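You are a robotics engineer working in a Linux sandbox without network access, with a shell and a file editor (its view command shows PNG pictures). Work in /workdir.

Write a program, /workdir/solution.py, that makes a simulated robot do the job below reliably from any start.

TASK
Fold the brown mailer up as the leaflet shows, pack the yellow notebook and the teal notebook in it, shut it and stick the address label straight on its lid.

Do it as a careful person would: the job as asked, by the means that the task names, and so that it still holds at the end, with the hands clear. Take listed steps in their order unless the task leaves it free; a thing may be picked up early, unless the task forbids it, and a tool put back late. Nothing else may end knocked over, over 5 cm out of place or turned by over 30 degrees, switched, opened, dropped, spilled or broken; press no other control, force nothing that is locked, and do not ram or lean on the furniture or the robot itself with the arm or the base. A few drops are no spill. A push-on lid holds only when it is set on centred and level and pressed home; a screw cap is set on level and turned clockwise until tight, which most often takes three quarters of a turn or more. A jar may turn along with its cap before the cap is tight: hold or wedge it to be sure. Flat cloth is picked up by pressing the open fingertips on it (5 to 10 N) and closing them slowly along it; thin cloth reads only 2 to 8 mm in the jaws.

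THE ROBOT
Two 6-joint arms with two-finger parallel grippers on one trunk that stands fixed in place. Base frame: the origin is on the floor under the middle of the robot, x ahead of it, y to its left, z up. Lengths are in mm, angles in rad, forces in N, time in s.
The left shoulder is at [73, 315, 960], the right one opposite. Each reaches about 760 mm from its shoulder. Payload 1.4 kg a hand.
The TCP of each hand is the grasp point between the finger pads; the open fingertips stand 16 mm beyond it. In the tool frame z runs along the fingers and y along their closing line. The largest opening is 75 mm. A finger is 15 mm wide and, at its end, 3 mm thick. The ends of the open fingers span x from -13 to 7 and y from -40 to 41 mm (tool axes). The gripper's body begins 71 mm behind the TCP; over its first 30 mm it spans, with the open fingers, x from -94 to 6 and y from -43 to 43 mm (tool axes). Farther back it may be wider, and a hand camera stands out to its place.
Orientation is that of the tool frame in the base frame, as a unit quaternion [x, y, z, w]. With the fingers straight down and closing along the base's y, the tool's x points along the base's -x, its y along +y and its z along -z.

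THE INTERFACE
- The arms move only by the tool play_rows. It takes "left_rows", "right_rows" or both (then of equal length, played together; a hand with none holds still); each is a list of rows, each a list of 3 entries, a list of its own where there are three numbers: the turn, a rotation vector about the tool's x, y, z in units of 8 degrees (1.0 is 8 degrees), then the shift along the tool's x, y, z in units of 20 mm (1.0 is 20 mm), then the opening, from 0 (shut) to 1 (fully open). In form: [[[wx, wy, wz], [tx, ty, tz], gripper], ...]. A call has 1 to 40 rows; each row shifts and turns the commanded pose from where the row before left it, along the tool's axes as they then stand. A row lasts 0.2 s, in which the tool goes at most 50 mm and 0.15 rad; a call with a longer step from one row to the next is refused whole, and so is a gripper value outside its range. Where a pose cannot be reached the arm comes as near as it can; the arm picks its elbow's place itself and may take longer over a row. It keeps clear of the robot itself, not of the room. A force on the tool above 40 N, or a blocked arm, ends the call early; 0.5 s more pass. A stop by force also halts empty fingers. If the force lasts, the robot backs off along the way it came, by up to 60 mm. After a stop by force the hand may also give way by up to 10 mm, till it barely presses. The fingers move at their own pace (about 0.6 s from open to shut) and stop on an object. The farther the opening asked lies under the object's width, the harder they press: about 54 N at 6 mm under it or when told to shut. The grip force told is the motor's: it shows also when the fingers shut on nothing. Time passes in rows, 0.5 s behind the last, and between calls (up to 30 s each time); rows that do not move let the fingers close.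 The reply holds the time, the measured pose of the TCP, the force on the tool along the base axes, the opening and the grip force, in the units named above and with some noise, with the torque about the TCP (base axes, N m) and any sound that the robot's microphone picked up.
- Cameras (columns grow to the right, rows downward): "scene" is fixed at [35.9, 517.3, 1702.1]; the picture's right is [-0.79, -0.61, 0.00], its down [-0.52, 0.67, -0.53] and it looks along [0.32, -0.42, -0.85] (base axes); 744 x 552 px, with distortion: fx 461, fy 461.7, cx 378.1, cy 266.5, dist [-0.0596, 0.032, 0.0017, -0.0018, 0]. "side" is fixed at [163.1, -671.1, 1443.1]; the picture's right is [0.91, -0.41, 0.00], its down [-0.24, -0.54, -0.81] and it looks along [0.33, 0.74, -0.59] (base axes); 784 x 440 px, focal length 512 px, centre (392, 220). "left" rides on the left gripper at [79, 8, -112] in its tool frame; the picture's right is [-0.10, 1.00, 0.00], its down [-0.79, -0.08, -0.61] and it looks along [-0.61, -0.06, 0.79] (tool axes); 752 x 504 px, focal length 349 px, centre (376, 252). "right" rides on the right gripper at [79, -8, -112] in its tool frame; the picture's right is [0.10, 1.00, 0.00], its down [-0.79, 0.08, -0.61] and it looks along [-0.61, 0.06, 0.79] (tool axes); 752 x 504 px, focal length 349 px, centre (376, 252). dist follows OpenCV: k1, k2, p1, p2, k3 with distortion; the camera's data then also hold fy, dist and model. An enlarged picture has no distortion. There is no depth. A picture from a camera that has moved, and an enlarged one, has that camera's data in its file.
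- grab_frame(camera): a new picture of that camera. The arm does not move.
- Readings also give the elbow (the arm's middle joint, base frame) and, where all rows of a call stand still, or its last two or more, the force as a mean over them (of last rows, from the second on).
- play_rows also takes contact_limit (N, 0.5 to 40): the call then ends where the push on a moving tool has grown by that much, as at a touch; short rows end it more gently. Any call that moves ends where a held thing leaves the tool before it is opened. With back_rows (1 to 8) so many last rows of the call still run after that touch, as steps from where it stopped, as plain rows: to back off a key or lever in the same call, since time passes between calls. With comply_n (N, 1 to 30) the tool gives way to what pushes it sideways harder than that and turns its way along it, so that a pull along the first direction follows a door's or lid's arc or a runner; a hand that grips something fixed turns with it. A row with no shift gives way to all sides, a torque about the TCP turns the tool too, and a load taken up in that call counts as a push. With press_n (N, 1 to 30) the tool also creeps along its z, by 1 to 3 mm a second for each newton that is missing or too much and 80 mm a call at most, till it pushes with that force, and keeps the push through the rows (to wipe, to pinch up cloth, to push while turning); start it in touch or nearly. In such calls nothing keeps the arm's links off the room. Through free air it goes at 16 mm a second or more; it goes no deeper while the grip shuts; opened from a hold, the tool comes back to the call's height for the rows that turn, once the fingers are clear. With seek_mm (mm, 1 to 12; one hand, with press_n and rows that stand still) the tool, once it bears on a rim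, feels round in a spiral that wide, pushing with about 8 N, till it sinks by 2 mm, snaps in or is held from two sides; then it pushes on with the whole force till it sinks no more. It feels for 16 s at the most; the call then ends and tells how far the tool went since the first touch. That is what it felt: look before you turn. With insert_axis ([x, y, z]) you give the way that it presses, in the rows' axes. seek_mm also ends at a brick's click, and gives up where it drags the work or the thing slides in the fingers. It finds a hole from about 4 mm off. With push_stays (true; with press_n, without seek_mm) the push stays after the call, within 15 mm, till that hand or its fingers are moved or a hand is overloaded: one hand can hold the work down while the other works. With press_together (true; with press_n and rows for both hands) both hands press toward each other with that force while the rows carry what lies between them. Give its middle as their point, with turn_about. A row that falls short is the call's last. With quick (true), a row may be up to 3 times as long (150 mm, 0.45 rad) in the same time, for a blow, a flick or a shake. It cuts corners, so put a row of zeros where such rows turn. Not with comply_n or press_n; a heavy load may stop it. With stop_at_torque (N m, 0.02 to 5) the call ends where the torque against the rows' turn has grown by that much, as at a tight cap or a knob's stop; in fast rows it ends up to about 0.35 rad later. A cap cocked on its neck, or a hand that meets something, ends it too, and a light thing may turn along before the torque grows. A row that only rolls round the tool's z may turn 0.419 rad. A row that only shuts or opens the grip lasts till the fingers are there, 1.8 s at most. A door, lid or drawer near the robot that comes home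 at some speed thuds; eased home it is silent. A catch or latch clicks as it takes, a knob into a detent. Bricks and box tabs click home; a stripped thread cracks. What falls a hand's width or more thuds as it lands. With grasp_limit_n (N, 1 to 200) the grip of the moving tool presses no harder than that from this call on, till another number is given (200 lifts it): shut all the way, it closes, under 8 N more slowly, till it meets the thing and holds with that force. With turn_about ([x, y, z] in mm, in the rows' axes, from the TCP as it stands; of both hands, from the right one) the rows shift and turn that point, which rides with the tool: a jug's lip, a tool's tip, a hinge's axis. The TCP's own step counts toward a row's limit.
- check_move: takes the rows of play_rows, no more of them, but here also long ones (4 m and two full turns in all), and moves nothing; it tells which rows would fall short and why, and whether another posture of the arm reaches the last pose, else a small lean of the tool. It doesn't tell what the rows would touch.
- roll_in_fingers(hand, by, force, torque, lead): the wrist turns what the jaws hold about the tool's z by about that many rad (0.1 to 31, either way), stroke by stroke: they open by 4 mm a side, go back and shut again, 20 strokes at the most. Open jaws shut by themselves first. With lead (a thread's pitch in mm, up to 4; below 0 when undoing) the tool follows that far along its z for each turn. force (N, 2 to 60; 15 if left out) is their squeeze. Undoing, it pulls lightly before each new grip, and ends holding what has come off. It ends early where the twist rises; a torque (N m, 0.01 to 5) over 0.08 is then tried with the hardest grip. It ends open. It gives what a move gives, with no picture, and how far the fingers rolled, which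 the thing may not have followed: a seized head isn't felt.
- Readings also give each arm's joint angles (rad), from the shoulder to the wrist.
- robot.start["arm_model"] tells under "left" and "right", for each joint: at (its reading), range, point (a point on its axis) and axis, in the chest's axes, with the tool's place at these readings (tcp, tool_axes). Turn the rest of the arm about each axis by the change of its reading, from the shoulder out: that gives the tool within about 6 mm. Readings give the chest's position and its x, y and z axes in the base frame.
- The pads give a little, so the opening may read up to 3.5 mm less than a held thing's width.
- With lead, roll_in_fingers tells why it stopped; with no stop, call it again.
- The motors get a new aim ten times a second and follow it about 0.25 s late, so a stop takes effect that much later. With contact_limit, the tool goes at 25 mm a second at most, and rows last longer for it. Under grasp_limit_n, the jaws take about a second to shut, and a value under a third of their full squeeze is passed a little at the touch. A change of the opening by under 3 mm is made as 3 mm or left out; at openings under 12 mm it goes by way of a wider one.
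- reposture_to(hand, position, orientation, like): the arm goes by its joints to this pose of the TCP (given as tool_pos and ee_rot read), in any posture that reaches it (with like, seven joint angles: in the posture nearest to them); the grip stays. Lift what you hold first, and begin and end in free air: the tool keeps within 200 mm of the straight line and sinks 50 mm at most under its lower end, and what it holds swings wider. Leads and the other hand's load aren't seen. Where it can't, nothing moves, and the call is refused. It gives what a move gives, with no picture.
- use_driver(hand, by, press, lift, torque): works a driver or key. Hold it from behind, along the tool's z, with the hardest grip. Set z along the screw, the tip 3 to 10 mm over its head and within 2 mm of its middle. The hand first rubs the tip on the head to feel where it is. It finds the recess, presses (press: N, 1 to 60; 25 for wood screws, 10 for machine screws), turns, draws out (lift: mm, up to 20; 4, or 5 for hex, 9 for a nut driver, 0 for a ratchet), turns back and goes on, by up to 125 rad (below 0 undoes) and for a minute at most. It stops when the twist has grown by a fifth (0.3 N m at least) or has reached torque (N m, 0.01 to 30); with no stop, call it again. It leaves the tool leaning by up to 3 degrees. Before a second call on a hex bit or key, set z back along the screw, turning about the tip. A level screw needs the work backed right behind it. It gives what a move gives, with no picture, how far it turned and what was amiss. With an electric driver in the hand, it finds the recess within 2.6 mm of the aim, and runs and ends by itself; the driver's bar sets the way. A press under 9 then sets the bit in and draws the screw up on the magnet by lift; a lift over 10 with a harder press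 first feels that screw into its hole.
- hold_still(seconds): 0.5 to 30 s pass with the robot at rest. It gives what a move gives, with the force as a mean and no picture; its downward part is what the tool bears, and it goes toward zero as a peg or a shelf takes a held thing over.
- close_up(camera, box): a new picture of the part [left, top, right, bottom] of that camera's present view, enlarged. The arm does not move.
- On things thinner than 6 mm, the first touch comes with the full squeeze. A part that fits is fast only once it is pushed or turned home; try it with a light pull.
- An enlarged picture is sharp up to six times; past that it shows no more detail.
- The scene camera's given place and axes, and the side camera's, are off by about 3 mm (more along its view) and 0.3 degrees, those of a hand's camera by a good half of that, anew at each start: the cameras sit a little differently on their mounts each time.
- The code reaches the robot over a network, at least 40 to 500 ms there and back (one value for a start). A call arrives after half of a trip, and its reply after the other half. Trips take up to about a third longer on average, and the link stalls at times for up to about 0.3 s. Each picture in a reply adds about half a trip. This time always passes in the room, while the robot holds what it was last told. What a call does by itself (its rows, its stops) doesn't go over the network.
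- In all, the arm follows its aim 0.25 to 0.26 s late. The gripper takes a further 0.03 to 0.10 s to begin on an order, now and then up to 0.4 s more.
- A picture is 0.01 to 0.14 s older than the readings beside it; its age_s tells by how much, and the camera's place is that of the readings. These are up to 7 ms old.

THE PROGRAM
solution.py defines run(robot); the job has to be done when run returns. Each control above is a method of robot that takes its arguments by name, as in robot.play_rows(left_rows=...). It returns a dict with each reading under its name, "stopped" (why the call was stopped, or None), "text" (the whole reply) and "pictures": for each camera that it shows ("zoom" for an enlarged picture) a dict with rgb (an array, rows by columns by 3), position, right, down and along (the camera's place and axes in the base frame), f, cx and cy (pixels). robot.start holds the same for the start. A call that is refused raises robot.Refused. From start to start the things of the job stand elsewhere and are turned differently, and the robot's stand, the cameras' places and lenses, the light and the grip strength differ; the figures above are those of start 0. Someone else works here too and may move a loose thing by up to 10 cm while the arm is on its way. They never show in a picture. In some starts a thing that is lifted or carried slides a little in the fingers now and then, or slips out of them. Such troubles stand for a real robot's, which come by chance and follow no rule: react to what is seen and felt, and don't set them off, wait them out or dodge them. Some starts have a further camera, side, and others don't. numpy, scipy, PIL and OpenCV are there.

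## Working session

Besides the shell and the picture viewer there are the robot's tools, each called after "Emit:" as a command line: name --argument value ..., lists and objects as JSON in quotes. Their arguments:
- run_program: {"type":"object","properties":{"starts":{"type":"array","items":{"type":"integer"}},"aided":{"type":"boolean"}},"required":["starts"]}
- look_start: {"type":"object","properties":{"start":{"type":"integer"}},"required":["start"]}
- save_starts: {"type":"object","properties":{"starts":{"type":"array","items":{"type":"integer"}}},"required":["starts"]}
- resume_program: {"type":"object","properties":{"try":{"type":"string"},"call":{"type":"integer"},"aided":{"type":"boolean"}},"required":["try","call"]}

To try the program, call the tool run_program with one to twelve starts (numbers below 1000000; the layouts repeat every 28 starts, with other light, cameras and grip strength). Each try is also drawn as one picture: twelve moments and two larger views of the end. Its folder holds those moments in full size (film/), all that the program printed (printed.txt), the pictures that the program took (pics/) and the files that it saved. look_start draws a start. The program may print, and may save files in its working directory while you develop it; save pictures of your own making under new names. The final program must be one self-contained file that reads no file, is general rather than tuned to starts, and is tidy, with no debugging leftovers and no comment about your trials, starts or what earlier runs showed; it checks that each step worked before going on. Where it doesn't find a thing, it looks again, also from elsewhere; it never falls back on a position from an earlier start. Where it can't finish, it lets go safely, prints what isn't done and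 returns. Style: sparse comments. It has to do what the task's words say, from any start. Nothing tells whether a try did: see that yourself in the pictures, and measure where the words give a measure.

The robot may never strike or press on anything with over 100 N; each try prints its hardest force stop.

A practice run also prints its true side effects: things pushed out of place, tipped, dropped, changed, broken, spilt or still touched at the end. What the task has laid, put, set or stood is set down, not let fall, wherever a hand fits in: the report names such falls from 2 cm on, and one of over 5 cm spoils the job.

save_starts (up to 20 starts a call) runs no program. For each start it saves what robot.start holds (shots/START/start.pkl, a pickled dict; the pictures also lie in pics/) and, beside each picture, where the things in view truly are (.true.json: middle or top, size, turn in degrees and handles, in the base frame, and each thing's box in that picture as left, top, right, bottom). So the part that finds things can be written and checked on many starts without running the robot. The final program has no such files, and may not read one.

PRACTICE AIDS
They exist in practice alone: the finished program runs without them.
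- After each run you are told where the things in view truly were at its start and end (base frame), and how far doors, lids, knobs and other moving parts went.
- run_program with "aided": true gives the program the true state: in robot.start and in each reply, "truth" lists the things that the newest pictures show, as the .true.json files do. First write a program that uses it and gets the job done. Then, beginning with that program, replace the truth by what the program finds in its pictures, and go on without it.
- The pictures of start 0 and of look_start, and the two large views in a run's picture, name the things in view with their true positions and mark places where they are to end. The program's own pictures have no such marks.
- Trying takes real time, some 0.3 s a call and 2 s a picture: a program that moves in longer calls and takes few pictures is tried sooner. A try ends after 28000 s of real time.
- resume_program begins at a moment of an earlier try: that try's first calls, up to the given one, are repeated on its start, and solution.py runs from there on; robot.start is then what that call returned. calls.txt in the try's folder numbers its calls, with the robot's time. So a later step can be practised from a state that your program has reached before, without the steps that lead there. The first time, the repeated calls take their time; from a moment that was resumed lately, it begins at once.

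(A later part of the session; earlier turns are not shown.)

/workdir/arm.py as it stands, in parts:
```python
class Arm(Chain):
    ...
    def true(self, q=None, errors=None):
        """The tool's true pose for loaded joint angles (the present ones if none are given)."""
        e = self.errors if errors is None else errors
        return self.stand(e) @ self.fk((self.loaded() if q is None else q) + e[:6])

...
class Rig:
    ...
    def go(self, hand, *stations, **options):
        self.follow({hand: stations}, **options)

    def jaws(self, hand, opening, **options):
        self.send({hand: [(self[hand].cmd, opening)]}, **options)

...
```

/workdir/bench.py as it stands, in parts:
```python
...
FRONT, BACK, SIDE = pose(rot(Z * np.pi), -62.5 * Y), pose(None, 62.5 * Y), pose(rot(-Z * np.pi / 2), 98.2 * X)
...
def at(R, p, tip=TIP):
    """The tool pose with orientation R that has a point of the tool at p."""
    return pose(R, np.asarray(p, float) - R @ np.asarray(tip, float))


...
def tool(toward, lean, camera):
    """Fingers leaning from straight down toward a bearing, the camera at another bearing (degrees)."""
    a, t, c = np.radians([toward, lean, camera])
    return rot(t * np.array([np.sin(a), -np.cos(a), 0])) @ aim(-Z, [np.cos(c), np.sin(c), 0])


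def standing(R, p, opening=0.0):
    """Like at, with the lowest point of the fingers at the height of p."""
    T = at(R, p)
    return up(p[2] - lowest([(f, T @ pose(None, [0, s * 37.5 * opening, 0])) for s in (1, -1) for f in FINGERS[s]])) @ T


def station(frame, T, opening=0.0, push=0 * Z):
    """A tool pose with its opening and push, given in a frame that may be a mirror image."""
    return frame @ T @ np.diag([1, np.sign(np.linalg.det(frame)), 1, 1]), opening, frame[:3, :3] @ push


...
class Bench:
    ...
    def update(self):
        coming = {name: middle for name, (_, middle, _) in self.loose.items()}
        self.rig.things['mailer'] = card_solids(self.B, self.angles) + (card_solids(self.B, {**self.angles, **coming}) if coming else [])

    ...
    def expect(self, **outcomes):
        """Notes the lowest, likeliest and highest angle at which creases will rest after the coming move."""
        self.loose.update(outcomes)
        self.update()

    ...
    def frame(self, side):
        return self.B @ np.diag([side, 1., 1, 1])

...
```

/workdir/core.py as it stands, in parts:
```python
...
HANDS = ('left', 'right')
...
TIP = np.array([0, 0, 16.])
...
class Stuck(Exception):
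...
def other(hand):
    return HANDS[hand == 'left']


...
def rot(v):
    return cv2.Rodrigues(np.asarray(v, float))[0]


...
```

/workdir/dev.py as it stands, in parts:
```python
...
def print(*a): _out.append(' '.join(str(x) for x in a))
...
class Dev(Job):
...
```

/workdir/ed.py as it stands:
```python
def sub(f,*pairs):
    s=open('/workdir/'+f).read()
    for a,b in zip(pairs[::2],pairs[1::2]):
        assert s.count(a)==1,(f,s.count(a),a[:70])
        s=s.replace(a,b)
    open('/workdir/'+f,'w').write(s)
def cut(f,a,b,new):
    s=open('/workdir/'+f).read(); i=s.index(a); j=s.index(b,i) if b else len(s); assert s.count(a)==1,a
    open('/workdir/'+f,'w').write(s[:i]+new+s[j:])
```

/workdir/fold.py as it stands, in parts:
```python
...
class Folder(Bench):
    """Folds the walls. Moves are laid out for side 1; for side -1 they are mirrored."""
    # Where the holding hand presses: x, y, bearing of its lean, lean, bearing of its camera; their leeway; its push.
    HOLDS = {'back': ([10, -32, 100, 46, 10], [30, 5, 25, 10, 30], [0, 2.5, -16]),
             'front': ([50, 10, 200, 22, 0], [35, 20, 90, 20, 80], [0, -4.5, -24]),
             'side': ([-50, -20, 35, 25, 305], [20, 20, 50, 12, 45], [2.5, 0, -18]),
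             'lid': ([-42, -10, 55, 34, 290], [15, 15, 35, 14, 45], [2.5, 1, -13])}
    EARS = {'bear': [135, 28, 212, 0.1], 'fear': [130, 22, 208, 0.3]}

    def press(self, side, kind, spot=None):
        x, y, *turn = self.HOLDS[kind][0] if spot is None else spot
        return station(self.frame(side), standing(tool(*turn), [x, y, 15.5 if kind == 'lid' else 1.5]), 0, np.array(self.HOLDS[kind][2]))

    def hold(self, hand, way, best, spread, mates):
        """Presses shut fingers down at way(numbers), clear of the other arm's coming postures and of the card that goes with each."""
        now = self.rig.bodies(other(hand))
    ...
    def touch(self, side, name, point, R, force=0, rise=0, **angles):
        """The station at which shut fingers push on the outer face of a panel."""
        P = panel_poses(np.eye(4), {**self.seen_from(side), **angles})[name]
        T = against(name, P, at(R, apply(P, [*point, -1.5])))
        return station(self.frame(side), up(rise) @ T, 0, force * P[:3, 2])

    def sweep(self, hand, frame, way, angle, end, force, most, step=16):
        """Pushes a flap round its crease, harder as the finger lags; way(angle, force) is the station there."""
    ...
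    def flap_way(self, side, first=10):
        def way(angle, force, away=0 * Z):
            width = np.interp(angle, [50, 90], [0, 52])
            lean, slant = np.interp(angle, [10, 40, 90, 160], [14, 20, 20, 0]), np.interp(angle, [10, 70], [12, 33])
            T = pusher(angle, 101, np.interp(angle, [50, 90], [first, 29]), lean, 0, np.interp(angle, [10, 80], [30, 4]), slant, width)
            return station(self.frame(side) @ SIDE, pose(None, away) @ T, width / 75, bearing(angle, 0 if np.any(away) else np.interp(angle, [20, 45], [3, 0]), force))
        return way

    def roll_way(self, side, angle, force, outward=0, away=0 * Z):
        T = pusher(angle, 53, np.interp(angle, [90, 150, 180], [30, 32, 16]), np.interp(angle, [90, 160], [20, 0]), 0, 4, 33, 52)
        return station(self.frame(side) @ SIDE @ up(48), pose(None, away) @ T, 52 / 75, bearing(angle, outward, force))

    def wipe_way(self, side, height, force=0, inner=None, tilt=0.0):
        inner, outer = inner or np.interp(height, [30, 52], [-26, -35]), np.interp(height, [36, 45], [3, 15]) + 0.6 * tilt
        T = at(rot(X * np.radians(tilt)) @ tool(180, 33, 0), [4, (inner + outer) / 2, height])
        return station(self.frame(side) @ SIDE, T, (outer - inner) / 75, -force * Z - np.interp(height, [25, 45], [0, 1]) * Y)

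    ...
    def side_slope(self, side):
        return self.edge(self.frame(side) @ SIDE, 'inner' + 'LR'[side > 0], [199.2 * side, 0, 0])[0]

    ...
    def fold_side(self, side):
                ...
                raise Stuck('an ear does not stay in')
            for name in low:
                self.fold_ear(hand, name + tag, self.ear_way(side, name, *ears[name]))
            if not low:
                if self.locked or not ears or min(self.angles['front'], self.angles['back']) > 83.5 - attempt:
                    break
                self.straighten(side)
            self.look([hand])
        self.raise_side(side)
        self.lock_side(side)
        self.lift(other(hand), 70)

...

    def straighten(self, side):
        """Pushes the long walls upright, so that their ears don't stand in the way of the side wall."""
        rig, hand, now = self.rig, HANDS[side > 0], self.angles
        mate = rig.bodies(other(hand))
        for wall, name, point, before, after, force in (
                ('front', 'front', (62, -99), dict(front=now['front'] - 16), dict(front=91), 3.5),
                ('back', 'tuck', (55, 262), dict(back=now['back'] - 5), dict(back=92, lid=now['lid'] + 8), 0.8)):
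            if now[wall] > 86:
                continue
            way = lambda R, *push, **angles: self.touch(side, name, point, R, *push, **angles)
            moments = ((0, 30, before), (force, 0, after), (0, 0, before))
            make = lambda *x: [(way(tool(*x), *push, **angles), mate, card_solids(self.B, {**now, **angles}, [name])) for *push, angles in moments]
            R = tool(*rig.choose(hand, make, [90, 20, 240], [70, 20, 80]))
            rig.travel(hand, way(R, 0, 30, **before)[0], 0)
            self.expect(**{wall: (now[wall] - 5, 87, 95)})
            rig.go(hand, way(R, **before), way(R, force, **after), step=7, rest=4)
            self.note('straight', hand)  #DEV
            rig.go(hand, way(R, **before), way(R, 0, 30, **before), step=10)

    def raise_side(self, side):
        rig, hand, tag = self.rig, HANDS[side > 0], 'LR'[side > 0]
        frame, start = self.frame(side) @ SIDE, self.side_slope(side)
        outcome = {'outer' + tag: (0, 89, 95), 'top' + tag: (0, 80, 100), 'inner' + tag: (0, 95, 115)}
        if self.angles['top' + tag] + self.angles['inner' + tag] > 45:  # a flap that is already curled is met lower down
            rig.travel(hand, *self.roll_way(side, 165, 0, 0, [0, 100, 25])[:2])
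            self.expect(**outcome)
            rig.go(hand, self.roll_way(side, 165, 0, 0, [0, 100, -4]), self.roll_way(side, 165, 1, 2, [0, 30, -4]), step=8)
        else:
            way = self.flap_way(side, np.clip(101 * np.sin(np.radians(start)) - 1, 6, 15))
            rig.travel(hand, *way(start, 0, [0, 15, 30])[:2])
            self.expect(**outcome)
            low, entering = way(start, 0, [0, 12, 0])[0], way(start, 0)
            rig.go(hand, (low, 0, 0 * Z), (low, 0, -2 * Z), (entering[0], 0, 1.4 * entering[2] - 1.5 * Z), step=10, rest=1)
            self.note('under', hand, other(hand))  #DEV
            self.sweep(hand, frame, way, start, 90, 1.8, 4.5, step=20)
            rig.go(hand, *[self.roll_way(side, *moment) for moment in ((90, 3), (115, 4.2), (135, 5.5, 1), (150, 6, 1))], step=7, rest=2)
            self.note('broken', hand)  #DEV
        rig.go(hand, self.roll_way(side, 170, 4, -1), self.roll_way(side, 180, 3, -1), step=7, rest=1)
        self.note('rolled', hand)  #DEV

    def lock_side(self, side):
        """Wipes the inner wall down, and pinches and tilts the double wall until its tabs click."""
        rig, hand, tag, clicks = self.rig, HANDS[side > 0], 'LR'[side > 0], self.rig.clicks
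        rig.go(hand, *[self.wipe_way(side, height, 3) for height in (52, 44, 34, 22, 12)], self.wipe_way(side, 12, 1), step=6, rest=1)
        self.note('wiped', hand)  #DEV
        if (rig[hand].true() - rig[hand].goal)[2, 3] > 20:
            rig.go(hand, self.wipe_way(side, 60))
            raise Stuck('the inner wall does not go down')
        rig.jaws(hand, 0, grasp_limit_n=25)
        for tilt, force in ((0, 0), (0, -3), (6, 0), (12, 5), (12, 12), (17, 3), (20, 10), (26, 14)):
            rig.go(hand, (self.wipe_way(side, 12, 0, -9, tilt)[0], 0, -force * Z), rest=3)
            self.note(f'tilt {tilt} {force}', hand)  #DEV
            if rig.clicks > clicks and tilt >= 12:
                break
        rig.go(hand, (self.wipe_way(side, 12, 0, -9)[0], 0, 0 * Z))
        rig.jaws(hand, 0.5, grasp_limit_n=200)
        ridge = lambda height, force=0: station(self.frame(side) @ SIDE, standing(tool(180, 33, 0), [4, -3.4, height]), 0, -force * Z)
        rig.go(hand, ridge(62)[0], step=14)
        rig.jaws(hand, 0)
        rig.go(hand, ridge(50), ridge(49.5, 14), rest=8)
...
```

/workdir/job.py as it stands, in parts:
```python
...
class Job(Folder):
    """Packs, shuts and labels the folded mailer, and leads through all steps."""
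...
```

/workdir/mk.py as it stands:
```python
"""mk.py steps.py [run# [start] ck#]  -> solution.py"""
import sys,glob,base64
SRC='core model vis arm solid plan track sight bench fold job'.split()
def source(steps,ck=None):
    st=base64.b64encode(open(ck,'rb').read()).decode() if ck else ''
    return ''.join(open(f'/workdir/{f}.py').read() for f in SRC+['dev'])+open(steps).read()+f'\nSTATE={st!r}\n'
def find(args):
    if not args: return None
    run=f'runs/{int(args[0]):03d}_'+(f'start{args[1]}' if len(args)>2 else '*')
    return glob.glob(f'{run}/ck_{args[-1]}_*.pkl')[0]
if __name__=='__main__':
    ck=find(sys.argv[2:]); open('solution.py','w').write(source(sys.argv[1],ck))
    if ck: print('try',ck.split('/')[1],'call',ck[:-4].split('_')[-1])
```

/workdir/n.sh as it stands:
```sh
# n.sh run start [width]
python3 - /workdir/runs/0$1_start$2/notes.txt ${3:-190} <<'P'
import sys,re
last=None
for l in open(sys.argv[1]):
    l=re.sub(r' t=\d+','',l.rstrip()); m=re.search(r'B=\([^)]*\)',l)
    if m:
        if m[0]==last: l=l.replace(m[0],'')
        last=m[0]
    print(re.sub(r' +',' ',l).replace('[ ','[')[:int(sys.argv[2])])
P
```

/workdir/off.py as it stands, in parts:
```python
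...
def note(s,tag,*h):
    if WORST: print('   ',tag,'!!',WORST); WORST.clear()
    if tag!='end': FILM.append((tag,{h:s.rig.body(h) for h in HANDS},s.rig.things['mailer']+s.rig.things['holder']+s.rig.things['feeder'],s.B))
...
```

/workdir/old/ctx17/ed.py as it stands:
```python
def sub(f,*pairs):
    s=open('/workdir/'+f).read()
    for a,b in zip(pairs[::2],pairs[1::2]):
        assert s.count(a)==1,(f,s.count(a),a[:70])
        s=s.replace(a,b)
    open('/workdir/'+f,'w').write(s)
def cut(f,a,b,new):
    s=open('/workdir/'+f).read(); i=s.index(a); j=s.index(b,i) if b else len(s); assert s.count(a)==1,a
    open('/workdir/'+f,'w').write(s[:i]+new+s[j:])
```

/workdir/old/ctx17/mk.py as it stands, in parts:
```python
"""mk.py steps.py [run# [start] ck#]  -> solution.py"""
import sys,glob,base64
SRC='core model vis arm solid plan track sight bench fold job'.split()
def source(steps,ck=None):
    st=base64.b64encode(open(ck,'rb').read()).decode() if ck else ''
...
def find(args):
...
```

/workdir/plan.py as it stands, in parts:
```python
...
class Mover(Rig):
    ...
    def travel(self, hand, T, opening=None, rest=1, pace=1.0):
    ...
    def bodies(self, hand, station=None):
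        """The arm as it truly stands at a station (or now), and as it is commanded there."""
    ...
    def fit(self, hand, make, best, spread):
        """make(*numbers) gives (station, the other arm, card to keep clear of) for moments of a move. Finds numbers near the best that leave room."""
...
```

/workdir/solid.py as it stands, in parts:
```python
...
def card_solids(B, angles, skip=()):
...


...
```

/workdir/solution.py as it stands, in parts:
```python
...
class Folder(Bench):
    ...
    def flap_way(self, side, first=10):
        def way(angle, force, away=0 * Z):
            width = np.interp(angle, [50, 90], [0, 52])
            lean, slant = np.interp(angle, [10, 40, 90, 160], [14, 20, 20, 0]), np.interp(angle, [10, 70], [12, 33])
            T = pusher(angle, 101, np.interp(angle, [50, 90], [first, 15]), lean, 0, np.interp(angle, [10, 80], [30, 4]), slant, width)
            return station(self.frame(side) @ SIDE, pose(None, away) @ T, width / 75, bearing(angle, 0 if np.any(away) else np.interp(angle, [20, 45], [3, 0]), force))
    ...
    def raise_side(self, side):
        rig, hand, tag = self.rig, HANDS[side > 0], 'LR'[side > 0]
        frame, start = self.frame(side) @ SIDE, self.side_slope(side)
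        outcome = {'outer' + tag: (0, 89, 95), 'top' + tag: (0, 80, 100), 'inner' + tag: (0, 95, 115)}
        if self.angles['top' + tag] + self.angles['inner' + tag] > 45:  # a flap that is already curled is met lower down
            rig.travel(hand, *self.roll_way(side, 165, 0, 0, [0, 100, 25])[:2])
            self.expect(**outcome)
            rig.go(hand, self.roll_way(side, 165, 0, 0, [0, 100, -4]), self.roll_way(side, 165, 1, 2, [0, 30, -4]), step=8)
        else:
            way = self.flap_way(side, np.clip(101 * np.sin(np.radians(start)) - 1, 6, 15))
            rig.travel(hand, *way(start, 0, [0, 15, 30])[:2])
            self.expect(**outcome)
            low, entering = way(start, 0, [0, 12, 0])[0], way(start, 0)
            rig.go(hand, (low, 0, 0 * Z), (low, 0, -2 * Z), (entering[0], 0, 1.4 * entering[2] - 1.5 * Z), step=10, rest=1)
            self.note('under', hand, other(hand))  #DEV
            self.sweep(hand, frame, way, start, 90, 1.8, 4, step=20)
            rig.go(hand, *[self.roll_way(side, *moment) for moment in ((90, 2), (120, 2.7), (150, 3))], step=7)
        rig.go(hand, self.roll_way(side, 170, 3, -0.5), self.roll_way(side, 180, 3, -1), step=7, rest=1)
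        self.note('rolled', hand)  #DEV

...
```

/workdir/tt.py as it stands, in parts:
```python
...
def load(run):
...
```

```bash
cd /workdir && python - <<'P'
from ed import *
cut('fold.py',"    def straighten(self, side):","    def raise_side",'''    def straighten(self, side):
        """Pushes the long walls upright, so that their ears don't stand in the way of the side wall."""
        rig, hand, now = self.rig, HANDS[side > 0], dict(self.angles)
        mate, lid = rig.bodies(other(hand)), (dict(back=now['back'] - 5), dict(back=92, lid=now['lid'] + 8))
        for wall, name, point, best, (before, after), force in (
                ('front', 'front', (62, -99), [90, 20, 240], (dict(front=now['front'] - 16), dict(front=91)), 3.5),
                ('back', 'tuck', (55, 262), [90, 20, 240], lid, 0.8), ('back', 'wingR', (112, 200), [160, 45, 220], lid, 1)):
            way = lambda R, *push, **angles: self.touch(side, name, point, R, *push, **angles)
            card = lambda angles: card_solids(self.B, {**now, **angles}, [name.replace('R', 'LR'[side > 0])])
            moments = [(0, 30, before), (force, 0, after), (0, 0, before)]
            make = lambda *x: [(way(tool(*x), *push, **angles), mate, card(angles)) for *push, angles in moments]
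            mark, x = rig.fit(hand, make, best, [70, 20, 80]) if now[wall] < 86 else (-np.inf, None)
            if mark == -np.inf:
                continue
            R = tool(*x)
            rig.travel(hand, way(R, 0, 30, **before)[0], 0)
            self.expect(**{wall: (now[wall] - 5, 87, 95)})
            rig.go(hand, way(R, **before), way(R, force, **after), step=7, rest=4)
            self.note('straight', hand)  #DEV
            rig.go(hand, way(R, **before), way(R, 0, 30, **before), step=10)
            now[wall] = 87

''')
cut('fold.py',"    def raise_side(self, side):",None,'''    def raise_side(self, side):
        """Sweeps the side flap up and rolls it over. Only a push near the upper creases bends the first of them too."""
        rig, hand = self.rig, HANDS[side > 0]
        start = self.side_slope(side)
        way = self.flap_way(side, np.clip(101 * np.sin(np.radians(start)) - 1, 6, 15))
        rig.travel(hand, *way(start, 0, [0, 15, 30])[:2])
        self.expect_rolled(side)
        low, entering = way(start, 0, [0, 12, 0])[0], way(start, 0)
        rig.go(hand, (low, 0, 0 * Z), (low, 0, -2 * Z), (entering[0], 0, 1.4 * entering[2] - 1.5 * Z), step=10, rest=1)
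        self.note('under', hand, other(hand))  #DEV
        self.sweep(hand, self.frame(side) @ SIDE, way, start, 90, 1.8, 4.5, step=20)
        rig.go(hand, *[self.roll_way(side, *moment) for moment in ((90, 3), (115, 4.2), (135, 5.5, 1), (150, 6, 1))], step=7, rest=2)
        self.note('broken', hand)  #DEV
        rig.go(hand, self.roll_way(side, 170, 4, -1), self.roll_way(side, 180, 3, -1), step=7, rest=1)
        self.note('rolled', hand)  #DEV
        rig.go(hand, *[self.wipe_way(side, height, 3) for height in (52, 44, 34, 22, 12)], self.wipe_way(side, 12, 1), step=6, rest=1)

    def raise_curled_side(self, side):
        """For a wall that has sprung open again: the outer finger pushes it upright while the other passes over it."""
        rig, hand = self.rig, HANDS[side > 0]

        def way(out, high, force=0, width=75, lean=30):
            R = rot(-X * np.radians(lean)) @ tool(180, 33, 0)
            return station(self.frame(side) @ SIDE, at(R, [4, out, high], TIP + width / 2 * Y * np.sign(R[1, 1])), width / 75, -force * Y)

        rig.travel(hand, *way(62, 75)[:2])
        self.expect_rolled(side)
        rig.go(hand, way(62, 36), way(35, 36, 1), way(2, 36, 5), step=8, rest=2)
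        self.note('upright', hand)  #DEV
        rig.go(hand, way(2, 38, 5, 46, 28), way(2, 36, 3, 36, 10), step=4, turn=0.05)
        self.note('covered', hand)  #DEV
        rig.go(hand, *[self.wipe_way(side, height, 3) for height in (30, 22, 12)], self.wipe_way(side, 12, 1), step=6, rest=1)

    def expect_rolled(self, side):
        self.expect(**{name + 'LR'[side > 0]: angles for name, angles in dict(outer=(0, 89, 95), top=(0, 80, 100), inner=(0, 95, 115)).items()})

    def lock_side(self, side):
        """Pinches the double wall and tilts the jaws, which draws the inner wall down until its tabs click."""
        rig, hand, tag, clicks = self.rig, HANDS[side > 0], 'LR'[side > 0], self.rig.clicks
        self.note('wiped', hand)  #DEV
        if (rig[hand].true() - rig[hand].goal)[2, 3] > 20:
            rig.go(hand, self.wipe_way(side, 60))
            raise Stuck('the inner wall does not go down')
        rig.jaws(hand, 0, grasp_limit_n=25)
        for tilt, force, squeeze in self.TILTS:
            rig.go(hand, (self.wipe_way(side, 12, 0, -9, tilt)[0], 0, -force * Z), rest=3, grasp_limit_n=squeeze)
            self.note(f'tilt {tilt} {force} {squeeze}', hand)  #DEV
            if rig.clicks > clicks and tilt >= 12:
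                break
        rig.go(hand, (self.wipe_way(side, 12, 0, -9)[0], 0, 0 * Z), grasp_limit_n=20)
        rig.jaws(hand, 0.5 if rig.clicks > clicks else 1, grasp_limit_n=200)
        if rig.clicks == clicks:
            rig.go(hand, (self.wipe_way(side, 12, 0, -9, -20)[0], 1), (self.wipe_way(side, 90, 0, -9, -20)[0], 1))
            raise Stuck('the tabs have not clicked')
        ridge = lambda height, force=0: station(self.frame(side) @ SIDE, standing(tool(180, 33, 0), [4, -3.4, height]), 0, -force * Z)
        rig.go(hand, ridge(62)[0], step=14)
        rig.jaws(hand, 0)
        rig.go(hand, ridge(50), ridge(49.5, 14), rest=8)
        self.note('ridge', hand)  #DEV
        rig.go(hand, ridge(50), ridge(100), step=15)
        self.locked.append(tag)
        self.loose = {}
        self.angles.update({name + tag: angle for name, angle in dict(fear=89.5, bear=89.5, outer=89.4, top=86.5, inner=92.7).items()})
        self.expect(front=(80, 89, 95), back=(80, 89, 95))
''')
sub('fold.py',"""        self.raise_side(side)
""","""        curled = self.angles['outer' + tag] > 30 and self.angles['top' + tag] + self.angles['inner' + tag] > 60
        self.raise_curled_side(side) if curled else self.raise_side(side)
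""","""    EARS = {""","""    # The jaws' tilt on a double wall, their push down and their squeeze, from gentle to hard.
    TILTS = ((0, 0, 25), (0, -3, 25), (6, 0, 25), (12, 5, 25), (12, 12, 25), (17, 3, 25), (20, 10, 25), (20, 10, 200), (26, 12, 200),
             (0, 3, 14), (0, 5, 200), (8, 8, 200), (16, 12, 200), (24, 14, 200))
    EARS = {""")
P
cat > st.py <<'E'
Dev.HELP=False; UNTIL=5; Job.settled=None
E
ls runs/071_start26/ck*; python mk.py st.py 71 26 4; grep -n "heard" runs/071_start2[07]/notes.txt | head
```

```text
runs/071_start26/ck_0_67.pkl
runs/071_start26/ck_1_106.pkl
runs/071_start26/ck_2_161.pkl
runs/071_start26/ck_3_197.pkl
runs/071_start26/ck_4_228.pkl
try 071_start26 call 228
runs/071_start20/notes.txt:113:  [233] heard: click .. heard: click, click
runs/071_start20/notes.txt:164:  [320] heard: click .. heard: click, click
runs/071_start27/notes.txt:120:  [265] heard: click .. heard: click, click
runs/071_start27/notes.txt:163:  [350] heard: click .. heard: click, click
```

Emit:
resume_program --try "071_start26" --call 228 --aided true

```text
start 26: the program ran to its end; ended at 891 s after 53 calls; force stops 0; side effects: none; picture: runs/072_start26/film.png
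truly, at the start (base frame, mm): brown mailer middle [468.0, -71.0, 761.0], turned -39.0 degrees; yellow notebook middle [450.0, 269.0, 815.0], turned 0.0 degrees; brown mailer inside top [470.0, -67.0, 763.0], turned -39.0 degrees; teal notebook middle [471.0, 218.0, 815.0], turned 0.0 degrees; address label middle [381.0, -324.0, 835.0], turned -61.0 degrees; brown mailer left front ear middle [319.0, -61.0, 761.0], turned to -0.0 degrees (shut 90.0, open 0.0); brown mailer left inner wall middle [330.0, 40.0, 761.0], turned to 0.0 degrees (shut 90.0, open 0.0); brown mailer left wall top middle [351.0, 23.0, 761.0], turned to 0.0 degrees (shut 90.0, open 0.0); brown mailer left outer wall middle [372.0, 6.0, 761.0], turned to 0.0 degrees (shut 90.0, open 0.0); brown mailer front wall middle [414.0, -138.0, 761.0], turned to 0.0 degrees (shut 90.0, open 0.0); brown mailer left back ear middle [426.0, 73.0, 761.0], turned to 0.0 degrees (shut 90.0, open 0.0); brown mailer left lid wing middle [495.0, 131.0, 761.0], turned to 0.0 degrees (shut 90.0, open 0.0); label feeder middle [417.0, -305.0, 797.0], turned -61.0 degrees; sample holder middle [461.0, 244.0, 776.0], turned -67.0 degrees; brown mailer right front ear middle [510.0, -214.0, 761.0], turned to -0.0 degrees (shut 90.0, open 0.0); brown mailer back wall middle [522.0, -3.0, 761.0], turned to -0.0 degrees (shut 90.0, open 0.0)
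truly, at the end (base frame, mm): brown mailer middle [374.0, 47.0, 761.0], turned -56.0 degrees; yellow notebook middle [455.0, 291.0, 815.0], turned -74.0 degrees; brown mailer inside top [378.0, 49.0, 763.0], turned -56.0 degrees; teal notebook middle [470.0, 237.0, 815.0], turned 147.0 degrees; address label middle [381.0, -324.0, 835.0], turned -61.0 degrees; brown mailer left lid wing middle [370.0, 170.0, 873.0], turned to 0.1 degrees (shut 90.0, open 0.0); label feeder middle [417.0, -305.0, 797.0], turned -61.0 degrees; brown mailer left back ear middle [364.0, 187.0, 784.0], turned to -13.9 degrees (shut 90.0, open 0.0); brown mailer left inner wall middle [275.0, 193.0, 762.0], turned to -0.0 degrees (shut 90.0, open 0.0); sample holder middle [462.0, 264.0, 776.0], turned -74.0 degrees; brown mailer left wall top middle [290.0, 171.0, 762.0], turned to -0.0 degrees (shut 90.0, open 0.0); brown mailer tuck flap middle [429.0, 84.0, 952.0], turned to 1.5 degrees (shut 90.0, open 0.0); brown mailer left outer wall middle [306.0, 148.0, 762.0], turned to 0.4 degrees (shut 90.0, open 0.0); brown mailer lid middle [428.0, 83.0, 870.0], turned to 1.3 degrees (shut 90.0, open 0.0); brown mailer left front ear middle [252.0, 111.0, 784.0], turned to -4.7 degrees (shut 90.0, open 0.0); brown mailer back wall middle [427.0, 82.0, 786.0], turned to 88.0 degrees (shut 90.0, open 0.0)
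truly, parts that move: brown mailer left front ear turns from 90 (shut) to 0 (open) degrees: -0 at the start, -16.3 to 0.1 on the way, -4.7 at the end; brown mailer left inner wall turns from 90 (shut) to 0 (open) degrees: 0 at the start, 0 to 0 on the way, -0 at the end; brown mailer left wall top turns from 90 (shut) to 0 (open) degrees: 0 at the start, 0 to 0 on the way, -0 at the end; brown mailer left outer wall turns from 90 (shut) to 0 (open) degrees: 0 at the start, 0 to 0.4 on the way, 0.4 at the end; brown mailer front wall turns from 90 (shut) to 0 (open) degrees: 0 at the start, 0 to 141.9 on the way, 87.9 at the end; brown mailer left back ear turns from 90 (shut) to 0 (open) degrees: 0 at the start, -29.3 to 0.1 on the way, -13.9 at the end; brown mailer left lid wing turns from 90 (shut) to 0 (open) degrees: 0 at the start, 0 to 0.1 on the way, 0.1 at the end; brown mailer right front ear turns from 90 (shut) to 0 (open) degrees: -0 at the start, -16.3 to 151.5 on the way, 89.5 at the end
```

```bash
cd /workdir; bash n.sh 72 26 170 | grep -v '^sweep'; python - <<'P'
import pickle,numpy as np,glob
for d in sorted(glob.glob('/workdir/runs/07[012]_start*')):
    L=pickle.load(open(d+'/log.pkl','rb')); last={}
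    for i,(n,k,r) in enumerate(L):
        for t in r.get('truth',[]):
            if t['name'] in('sample holder','label feeder'):
                c=np.array(t['centre'],float)
                if t['name'] in last and np.linalg.norm(c-last[t['name']][0])>2.5: print(d[-11:],t['name'],last[t['name']][1],'->',i,c-last[t['name']][0],n,list(k))
                last[t['name']]=(c,i)
P
```

```text
== fold a side wall 0 #228 real=551 cpu=1
settle [368. 42.2 -59.8] 65 -> None 55 186
fit right [144.1 26.9 209.3 0.2] 20.0
fit right [121.2 18.8 218.3 0.2] 20.0
fit left [-70. -28.4 33. 25.7 314.1] 16.0
glance 118/124 x+1.0
ear #235 B=(368.5,42.1,-59.9) back=79 bearR=142 |r e=[0.7 1.9 1.2] F=[-0.5 0.3 -0.4] w=0
ear #239 B=(369.0,42.2,-59.9) front=80 fearR=152 bearR=83 |r e=[1.5 -6.6 -0.7] F=[-0.7 -0.3 -0.2] w=0
look q=0.88 n=487 risi err: x+1.4 #243 B=(369.3,42.1,-59.9) fearR=89
fit right [100.9 5.5 263.8] 20.0
straight #245 B=(373.8,45.1,-56.9) front=92 |r e=[-0.1 14.2 4.1] F=[-0.3 1.9 -0.4] w=0
fit right [88.2 33.9 204.8] 20.0
resync right 60 [2.3 -1.9 -6.2]
straight #248 B=(373.8,45.0,-57.0) front=85 back=92 lid=10 |r e=[2.4 1.1 -1.5] F=[-0.3 -0.8 -0.1] w=0
look q=0.93 n=516 risc err: #252 B=(374.0,45.0,-56.9) back=88 lid=2
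under #254 B=(374.0,44.9,-57.0) topR=0 |r e=[2.1 -4.5 -1.3] F=[-4.2 0.6 -1.8] w=0 |l e=[-6.4 -0.9 -5.6] F=[1.1 -0.4 -15.9] w=0
broken #260 fearR=90 outerR=90 topR=30 innerR=51 bearR=90 |r e=[-9.2 -1.3 -0.7] F=[-0.5 -0.5 -5.8] w=51
rolled #261 topR=52 innerR=50 |r e=[3.6 -1. 1. ] F=[-1.4 0.5 -3.9] w=51
wiped #262 front=86 topR=96 innerR=56 |r e=[0.1 0.1 1.9] F=[0. 0.3 -1.9] w=28
tilt 0 0 25 #264 front=85 topR=70 innerR=104 |r e=[-1.8 0.2 1.5] F=[0.8 -0.1 -0.3] w=12
tilt 0 -3 25 #265 B=(375.8,46.2,-55.7) topR=70 innerR=110 |r e=[0.5 1.1 2.2] F=[0.2 -0.2 3. ] w=9
tilt 6 0 25 #266 topR=75 innerR=106 |r e=[-1.2 1.2 4. ] F=[1.3 0.8 -1. ] w=10
 [267] heard: click .. heard: click, click
tilt 12 5 25 #267 topR=80 innerR=100 |r e=[-2.8 -0.5 1.2] F=[2.2 -0.3 -2.9] w=12
ridge #272 front=88 topR=85 innerR=94 |r e=[0.2 -8. -3.8] F=[0.2 0.7 -15.4] w=0
look q=0.89 n=462 lesi err: #279 B=(375.7,46.0,-55.8) outerR=89
== END 0 #281 real=714 cpu=17
L[310.9 -202.3 73.5] yaw-5 tilt0[-103.7 185.9 53.5] tilt90[-156.8 203.9 53.5] tilt90 #281 B=(375.5,46.0,-55.9)
070_start26 sample holder 68 -> 87 [ 0. 18.  0.] play_rows ['right_rows']
071_start26 sample holder 68 -> 87 [ 1. 20.  0.] play_rows ['right_rows']
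```

```bash
cd /workdir; bash n.sh 71 26 170 2>/dev/null | grep -v '^sweep\|^cal' | sed -n 3,40p;  bash n.sh 70 26 170 2>/dev/null | grep  '^settle\|^dragged' | head -12
```

```text
G [1.4 -0.9] 0.01
found notebook holder #55 [462.6 242.8 761.5] 22.9 [0.84] teal [0.9 -0.5 0. ] yellow [0.5 0.3 0. ]
found notebook holder #57 [462.6 242.8 761.5] 21.7 [0.83, 0.72] teal [0.4 -0.5 0. ] yellow [1. 0.4 0. ]
found label #60 [381.1 -322.2 761.5] -64.6 [0.82] err [-1.4 2.7 0. ] -3.6
found label #62 [381.1 -322.2 761.5] -64.6 [0.82, 0.82] err [-1.4 2.7 0. ] -3.6
look q=0.95 n=509 lesc err: #66 B=(469.3,-71.5,-38.8)
rim 256.5 depth 710.6654678539467 735.6654678539467
== lift the front wall 0 #67 real=153 cpu=17
settle [468.5 -71.8 -38.7] 14410 -> [415 -75 30] 103 250
glance 55/56 y+1.1
dragged 4.0 to [430. -105. 20.] #74 B=(414.4,-101.7,-16.8) |r e=[-3.5 4.2 -2. ] F=[-1.2 -4.7 -8.3] w=75
look q=0.87 n=524 risc err: y+1.1 #78 
settle [414.4 -100.6 -16.9] 2143 -> [415 -75 30] 99 253
dragged 3.0 to [415. -75. 30.] #83 B=(394.4,-92.6,10.3) |r e=[-2.5 -3.4 -2.1] F=[-3.2 -2.8 -9.7] w=74
look q=0.94 n=364 risc err: y+1.0 #86 
settle [394.2 -91.6 10.4] 1337 -> [415 -75 30] 90 255
dragged 2.0 to [415. -75. 30.] #91 B=(420.4,-77.7,28.8) |l e=[-3.8 -1.4 -2.3] F=[-4.2 -1.2 -9.6] w=74
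look q=0.94 n=437 lesc err: y-1.1 tuck-2.6 #95 B=(419.5,-78.3,28.9)
settle [419.6 -79.4 28.7] 92 -> None 73 257
fit left [-50. 0. 28.] -60.8
fit right [-22. 0. 28.] 18.6
pinched 9.1 #100 B=(420.4,-80.1,28.9) front=40 |r e=[-2.5 2.5 -5.6] F=[0.5 2.2 -17.7] w=58
look q=0.95 n=510 lesc err: tuck-2.6 #105 B=(419.5,-77.7,28.8) front=15
== fold the back wall 0 #106 real=391 cpu=36
settle [419.7 -76.9 28.7] 85 -> None 75 152
fit right [-6.8 -32. 97.9 50.8 18.5] 10.6
glance 102/107
pried #115 B=(419.4,-77.9,28.7) back=6 lid=6 |l e=[3.5 -6.8 1.8] F=[-0.1 -5.7 1.9] w=75
pried #119 B=(419.4,-78.3,28.9) back=-0 lid=0 tuck=1 |l e=[7.1 -25.1 5. ] F=[-0. 0.3 -0.4] w=74
look q=0.92 n=422 lesc err: tuck-3.1 #124 
pried #128 B=(420.4,-79.1,28.9) back=6 lid=7 |l e=[3.3 -7.8 3.2] F=[-0. -6. -0.4] w=75
pried #132 B=(420.4,-79.5,28.9) back=25 lid=15 tuck=3 |l e=[1.1 -8.7 1.2] F=[-0. -3.1 -2. ] w=75
look q=0.93 n=433 lesc err: x+1.1 #137 back=7 lid=-0 tuck=1
under #139 |l e=[1.7 1.8 0.3] F=[-0.5 -0.7 -2.8] w=0 |r e=[-0.6 -3.4 -7.1] F=[-0.7 2.2 -15.3] w=0
slid #145 back=115 lid=1 |l e=[-1.1 -4.8 2.7] F=[0.3 -2.3 -3.7] w=0
over #153 bearL=-29 |l e=[0.1 -2.6 5.9] F=[0.3 -4. -9.4] w=0 |r e=[-0.6 -3.5 -7.3] F=[-0.7 2.2 -15.3] w=0
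look q=0.83 n=582 risc err: #160 B=(420.4,-79.6,28.9) bearL=-14 back=87
== fold the front wall 0 #161 real=617 cpu=48
settle [468.8 -71.9 -38.7] 14947 -> [415 -75 30] 103 260
dragged 4.0 to [430. -105. 20.] #74 B=(414.0,-102.9,-15.9) |r e=[-2.6 -0.5 -3. ] F=[-1.5 -4.4 -8.5] w=75
settle [414.1 -102.3 -15.9] 1506 -> [415 -75 30] 98 263
dragged 3.0 to [415. -75. 30.] #83 B=(395.5,-90.3,14.5) |r e=[-3.1 -2.9 -2.9] F=[-3.3 -2.6 -9.9] w=74
settle [396. -89.2 14.5] 790 -> [415 -75 30] 90 265
dragged 1.0 to [415. -75. 30.] #91 B=(416.0,-80.7,29.1) |l e=[-4.9 -4.4 -1.5] F=[-4.1 -0.2 -11.2] w=74
settle [415.6 -81.6 29.1] 84 -> None 65 267
settle [415.4 -78.7 29. ] 89 -> None 79 181
settle [413.4 -83.9 29.5] 73 -> [430 -60 30] 47 402
dragged 0.0 to [430. -60. 30.] #191 B=(430.4,-60.9,31.3) back=82 |r e=[-2. -1.3 -2.9] F=[3.4 1.4 -8. ] w=75
settle [430.9 -60.5 31.4] 47 -> None 34 404
settle [429.5 -59.6 31. ] 28856 -> [355 60 310] 76 401
```

```bash
cd /workdir && python - <<'P'
from ed import *
sub('fold.py',"(135, 5.5, 1), (150, 6, 1)","(135, 5.5, 1.8), (150, 6, 2)")
P
python mk.py st.py 71 26 4; python - <<'P'
from ed import *
sub('solution.py',"[first, 29]","[first, 15]","np.interp(angle, [90, 150, 180], [30, 32, 16])","np.interp(angle, [90, 180], [11, 16])","((90, 3), (115, 4.2), (135, 5.5, 1.8), (150, 6, 2))","((90, 2), (120, 2.7), (150, 3))","170, 4, -1","170, 3, -.5")
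P
```

```text
try 071_start26 call 228
```

Emit:
resume_program --try "071_start26" --call 228 --aided true

```text
start 26: the program ran to its end; ended at 1344 s after 219 calls; force stops 0; side effects: none; picture: runs/073_start26/film.png
truly, at the start (base frame, mm): brown mailer middle [468.0, -71.0, 761.0], turned -39.0 degrees; yellow notebook middle [450.0, 269.0, 815.0], turned 0.0 degrees; brown mailer inside top [470.0, -67.0, 763.0], turned -39.0 degrees; teal notebook middle [471.0, 218.0, 815.0], turned 0.0 degrees; address label middle [381.0, -324.0, 835.0], turned -61.0 degrees; brown mailer left front ear middle [319.0, -61.0, 761.0], turned to -0.0 degrees (shut 90.0, open 0.0); brown mailer left inner wall middle [330.0, 40.0, 761.0], turned to 0.0 degrees (shut 90.0, open 0.0); brown mailer left wall top middle [351.0, 23.0, 761.0], turned to 0.0 degrees (shut 90.0, open 0.0); brown mailer left outer wall middle [372.0, 6.0, 761.0], turned to 0.0 degrees (shut 90.0, open 0.0); brown mailer front wall middle [414.0, -138.0, 761.0], turned to 0.0 degrees (shut 90.0, open 0.0); brown mailer left back ear middle [426.0, 73.0, 761.0], turned to 0.0 degrees (shut 90.0, open 0.0); brown mailer left lid wing middle [495.0, 131.0, 761.0], turned to 0.0 degrees (shut 90.0, open 0.0); label feeder middle [417.0, -305.0, 797.0], turned -61.0 degrees; sample holder middle [461.0, 244.0, 776.0], turned -67.0 degrees; brown mailer right front ear middle [510.0, -214.0, 761.0], turned to -0.0 degrees (shut 90.0, open 0.0); brown mailer back wall middle [522.0, -3.0, 761.0], turned to -0.0 degrees (shut 90.0, open 0.0)
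truly, at the end (base frame, mm): brown mailer middle [379.0, 45.0, 761.0], turned -56.0 degrees; yellow notebook middle [455.0, 291.0, 815.0], turned -74.0 degrees; brown mailer inside top [383.0, 47.0, 763.0], turned -56.0 degrees; teal notebook middle [470.0, 237.0, 815.0], turned 147.0 degrees; address label middle [381.0, -324.0, 835.0], turned -61.0 degrees; brown mailer lid middle [441.0, 87.0, 870.0], turned to 1.0 degrees (shut 90.0, open 0.0); brown mailer right inner wall middle [438.0, -42.0, 813.0], turned to 76.3 degrees (shut 90.0, open 0.0); brown mailer front wall middle [325.0, 9.0, 785.0], turned to 83.0 degrees (shut 90.0, open 0.0); brown mailer tuck flap middle [448.0, 91.0, 951.0], turned to 1.4 degrees (shut 90.0, open 0.0); brown mailer right lid wing middle [500.0, 0.0, 872.0], turned to 0.0 degrees (shut 90.0, open 0.0); brown mailer right front ear middle [401.0, -56.0, 787.0], turned to 86.6 degrees (shut 90.0, open 0.0); brown mailer right wall top middle [450.0, -61.0, 803.0], turned to 36.0 degrees (shut 90.0, open 0.0); brown mailer back wall middle [434.0, 82.0, 785.0], turned to 83.0 degrees (shut 90.0, open 0.0); brown mailer right back ear middle [466.0, -15.0, 787.0], turned to 82.6 degrees (shut 90.0, open 0.0); brown mailer right outer wall middle [442.0, -49.0, 781.0], turned to 52.5 degrees (shut 90.0, open 0.0); brown mailer left lid wing middle [384.0, 174.0, 872.0], turned to 0.0 degrees (shut 90.0, open 0.0)
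truly, parts that move: brown mailer left front ear turns from 90 (shut) to 0 (open) degrees: -0 at the start, -4.1 to -0 on the way, -4 at the end; brown mailer left inner wall turns from 90 (shut) to 0 (open) degrees: 0 at the start, 0 to 0 on the way, -0 at the end; brown mailer left wall top turns from 90 (shut) to 0 (open) degrees: 0 at the start, 0 to 0 on the way, -0 at the end; brown mailer left outer wall turns from 90 (shut) to 0 (open) degrees: 0 at the start, 0 to 1.2 on the way, 0.8 at the end; brown mailer front wall turns from 90 (shut) to 0 (open) degrees: 0 at the start, 0 to 92.1 on the way, 83 at the end; brown mailer left back ear turns from 90 (shut) to 0 (open) degrees: 0 at the start, -13.9 to 0 on the way, -13.8 at the end; brown mailer left lid wing turns from 90 (shut) to 0 (open) degrees: 0 at the start, 0 to 0.1 on the way, 0 at the end; brown mailer right front ear turns from 90 (shut) to 0 (open) degrees: -0 at the start, -4.1 to 150.6 on the way, 86.6 at the end
```

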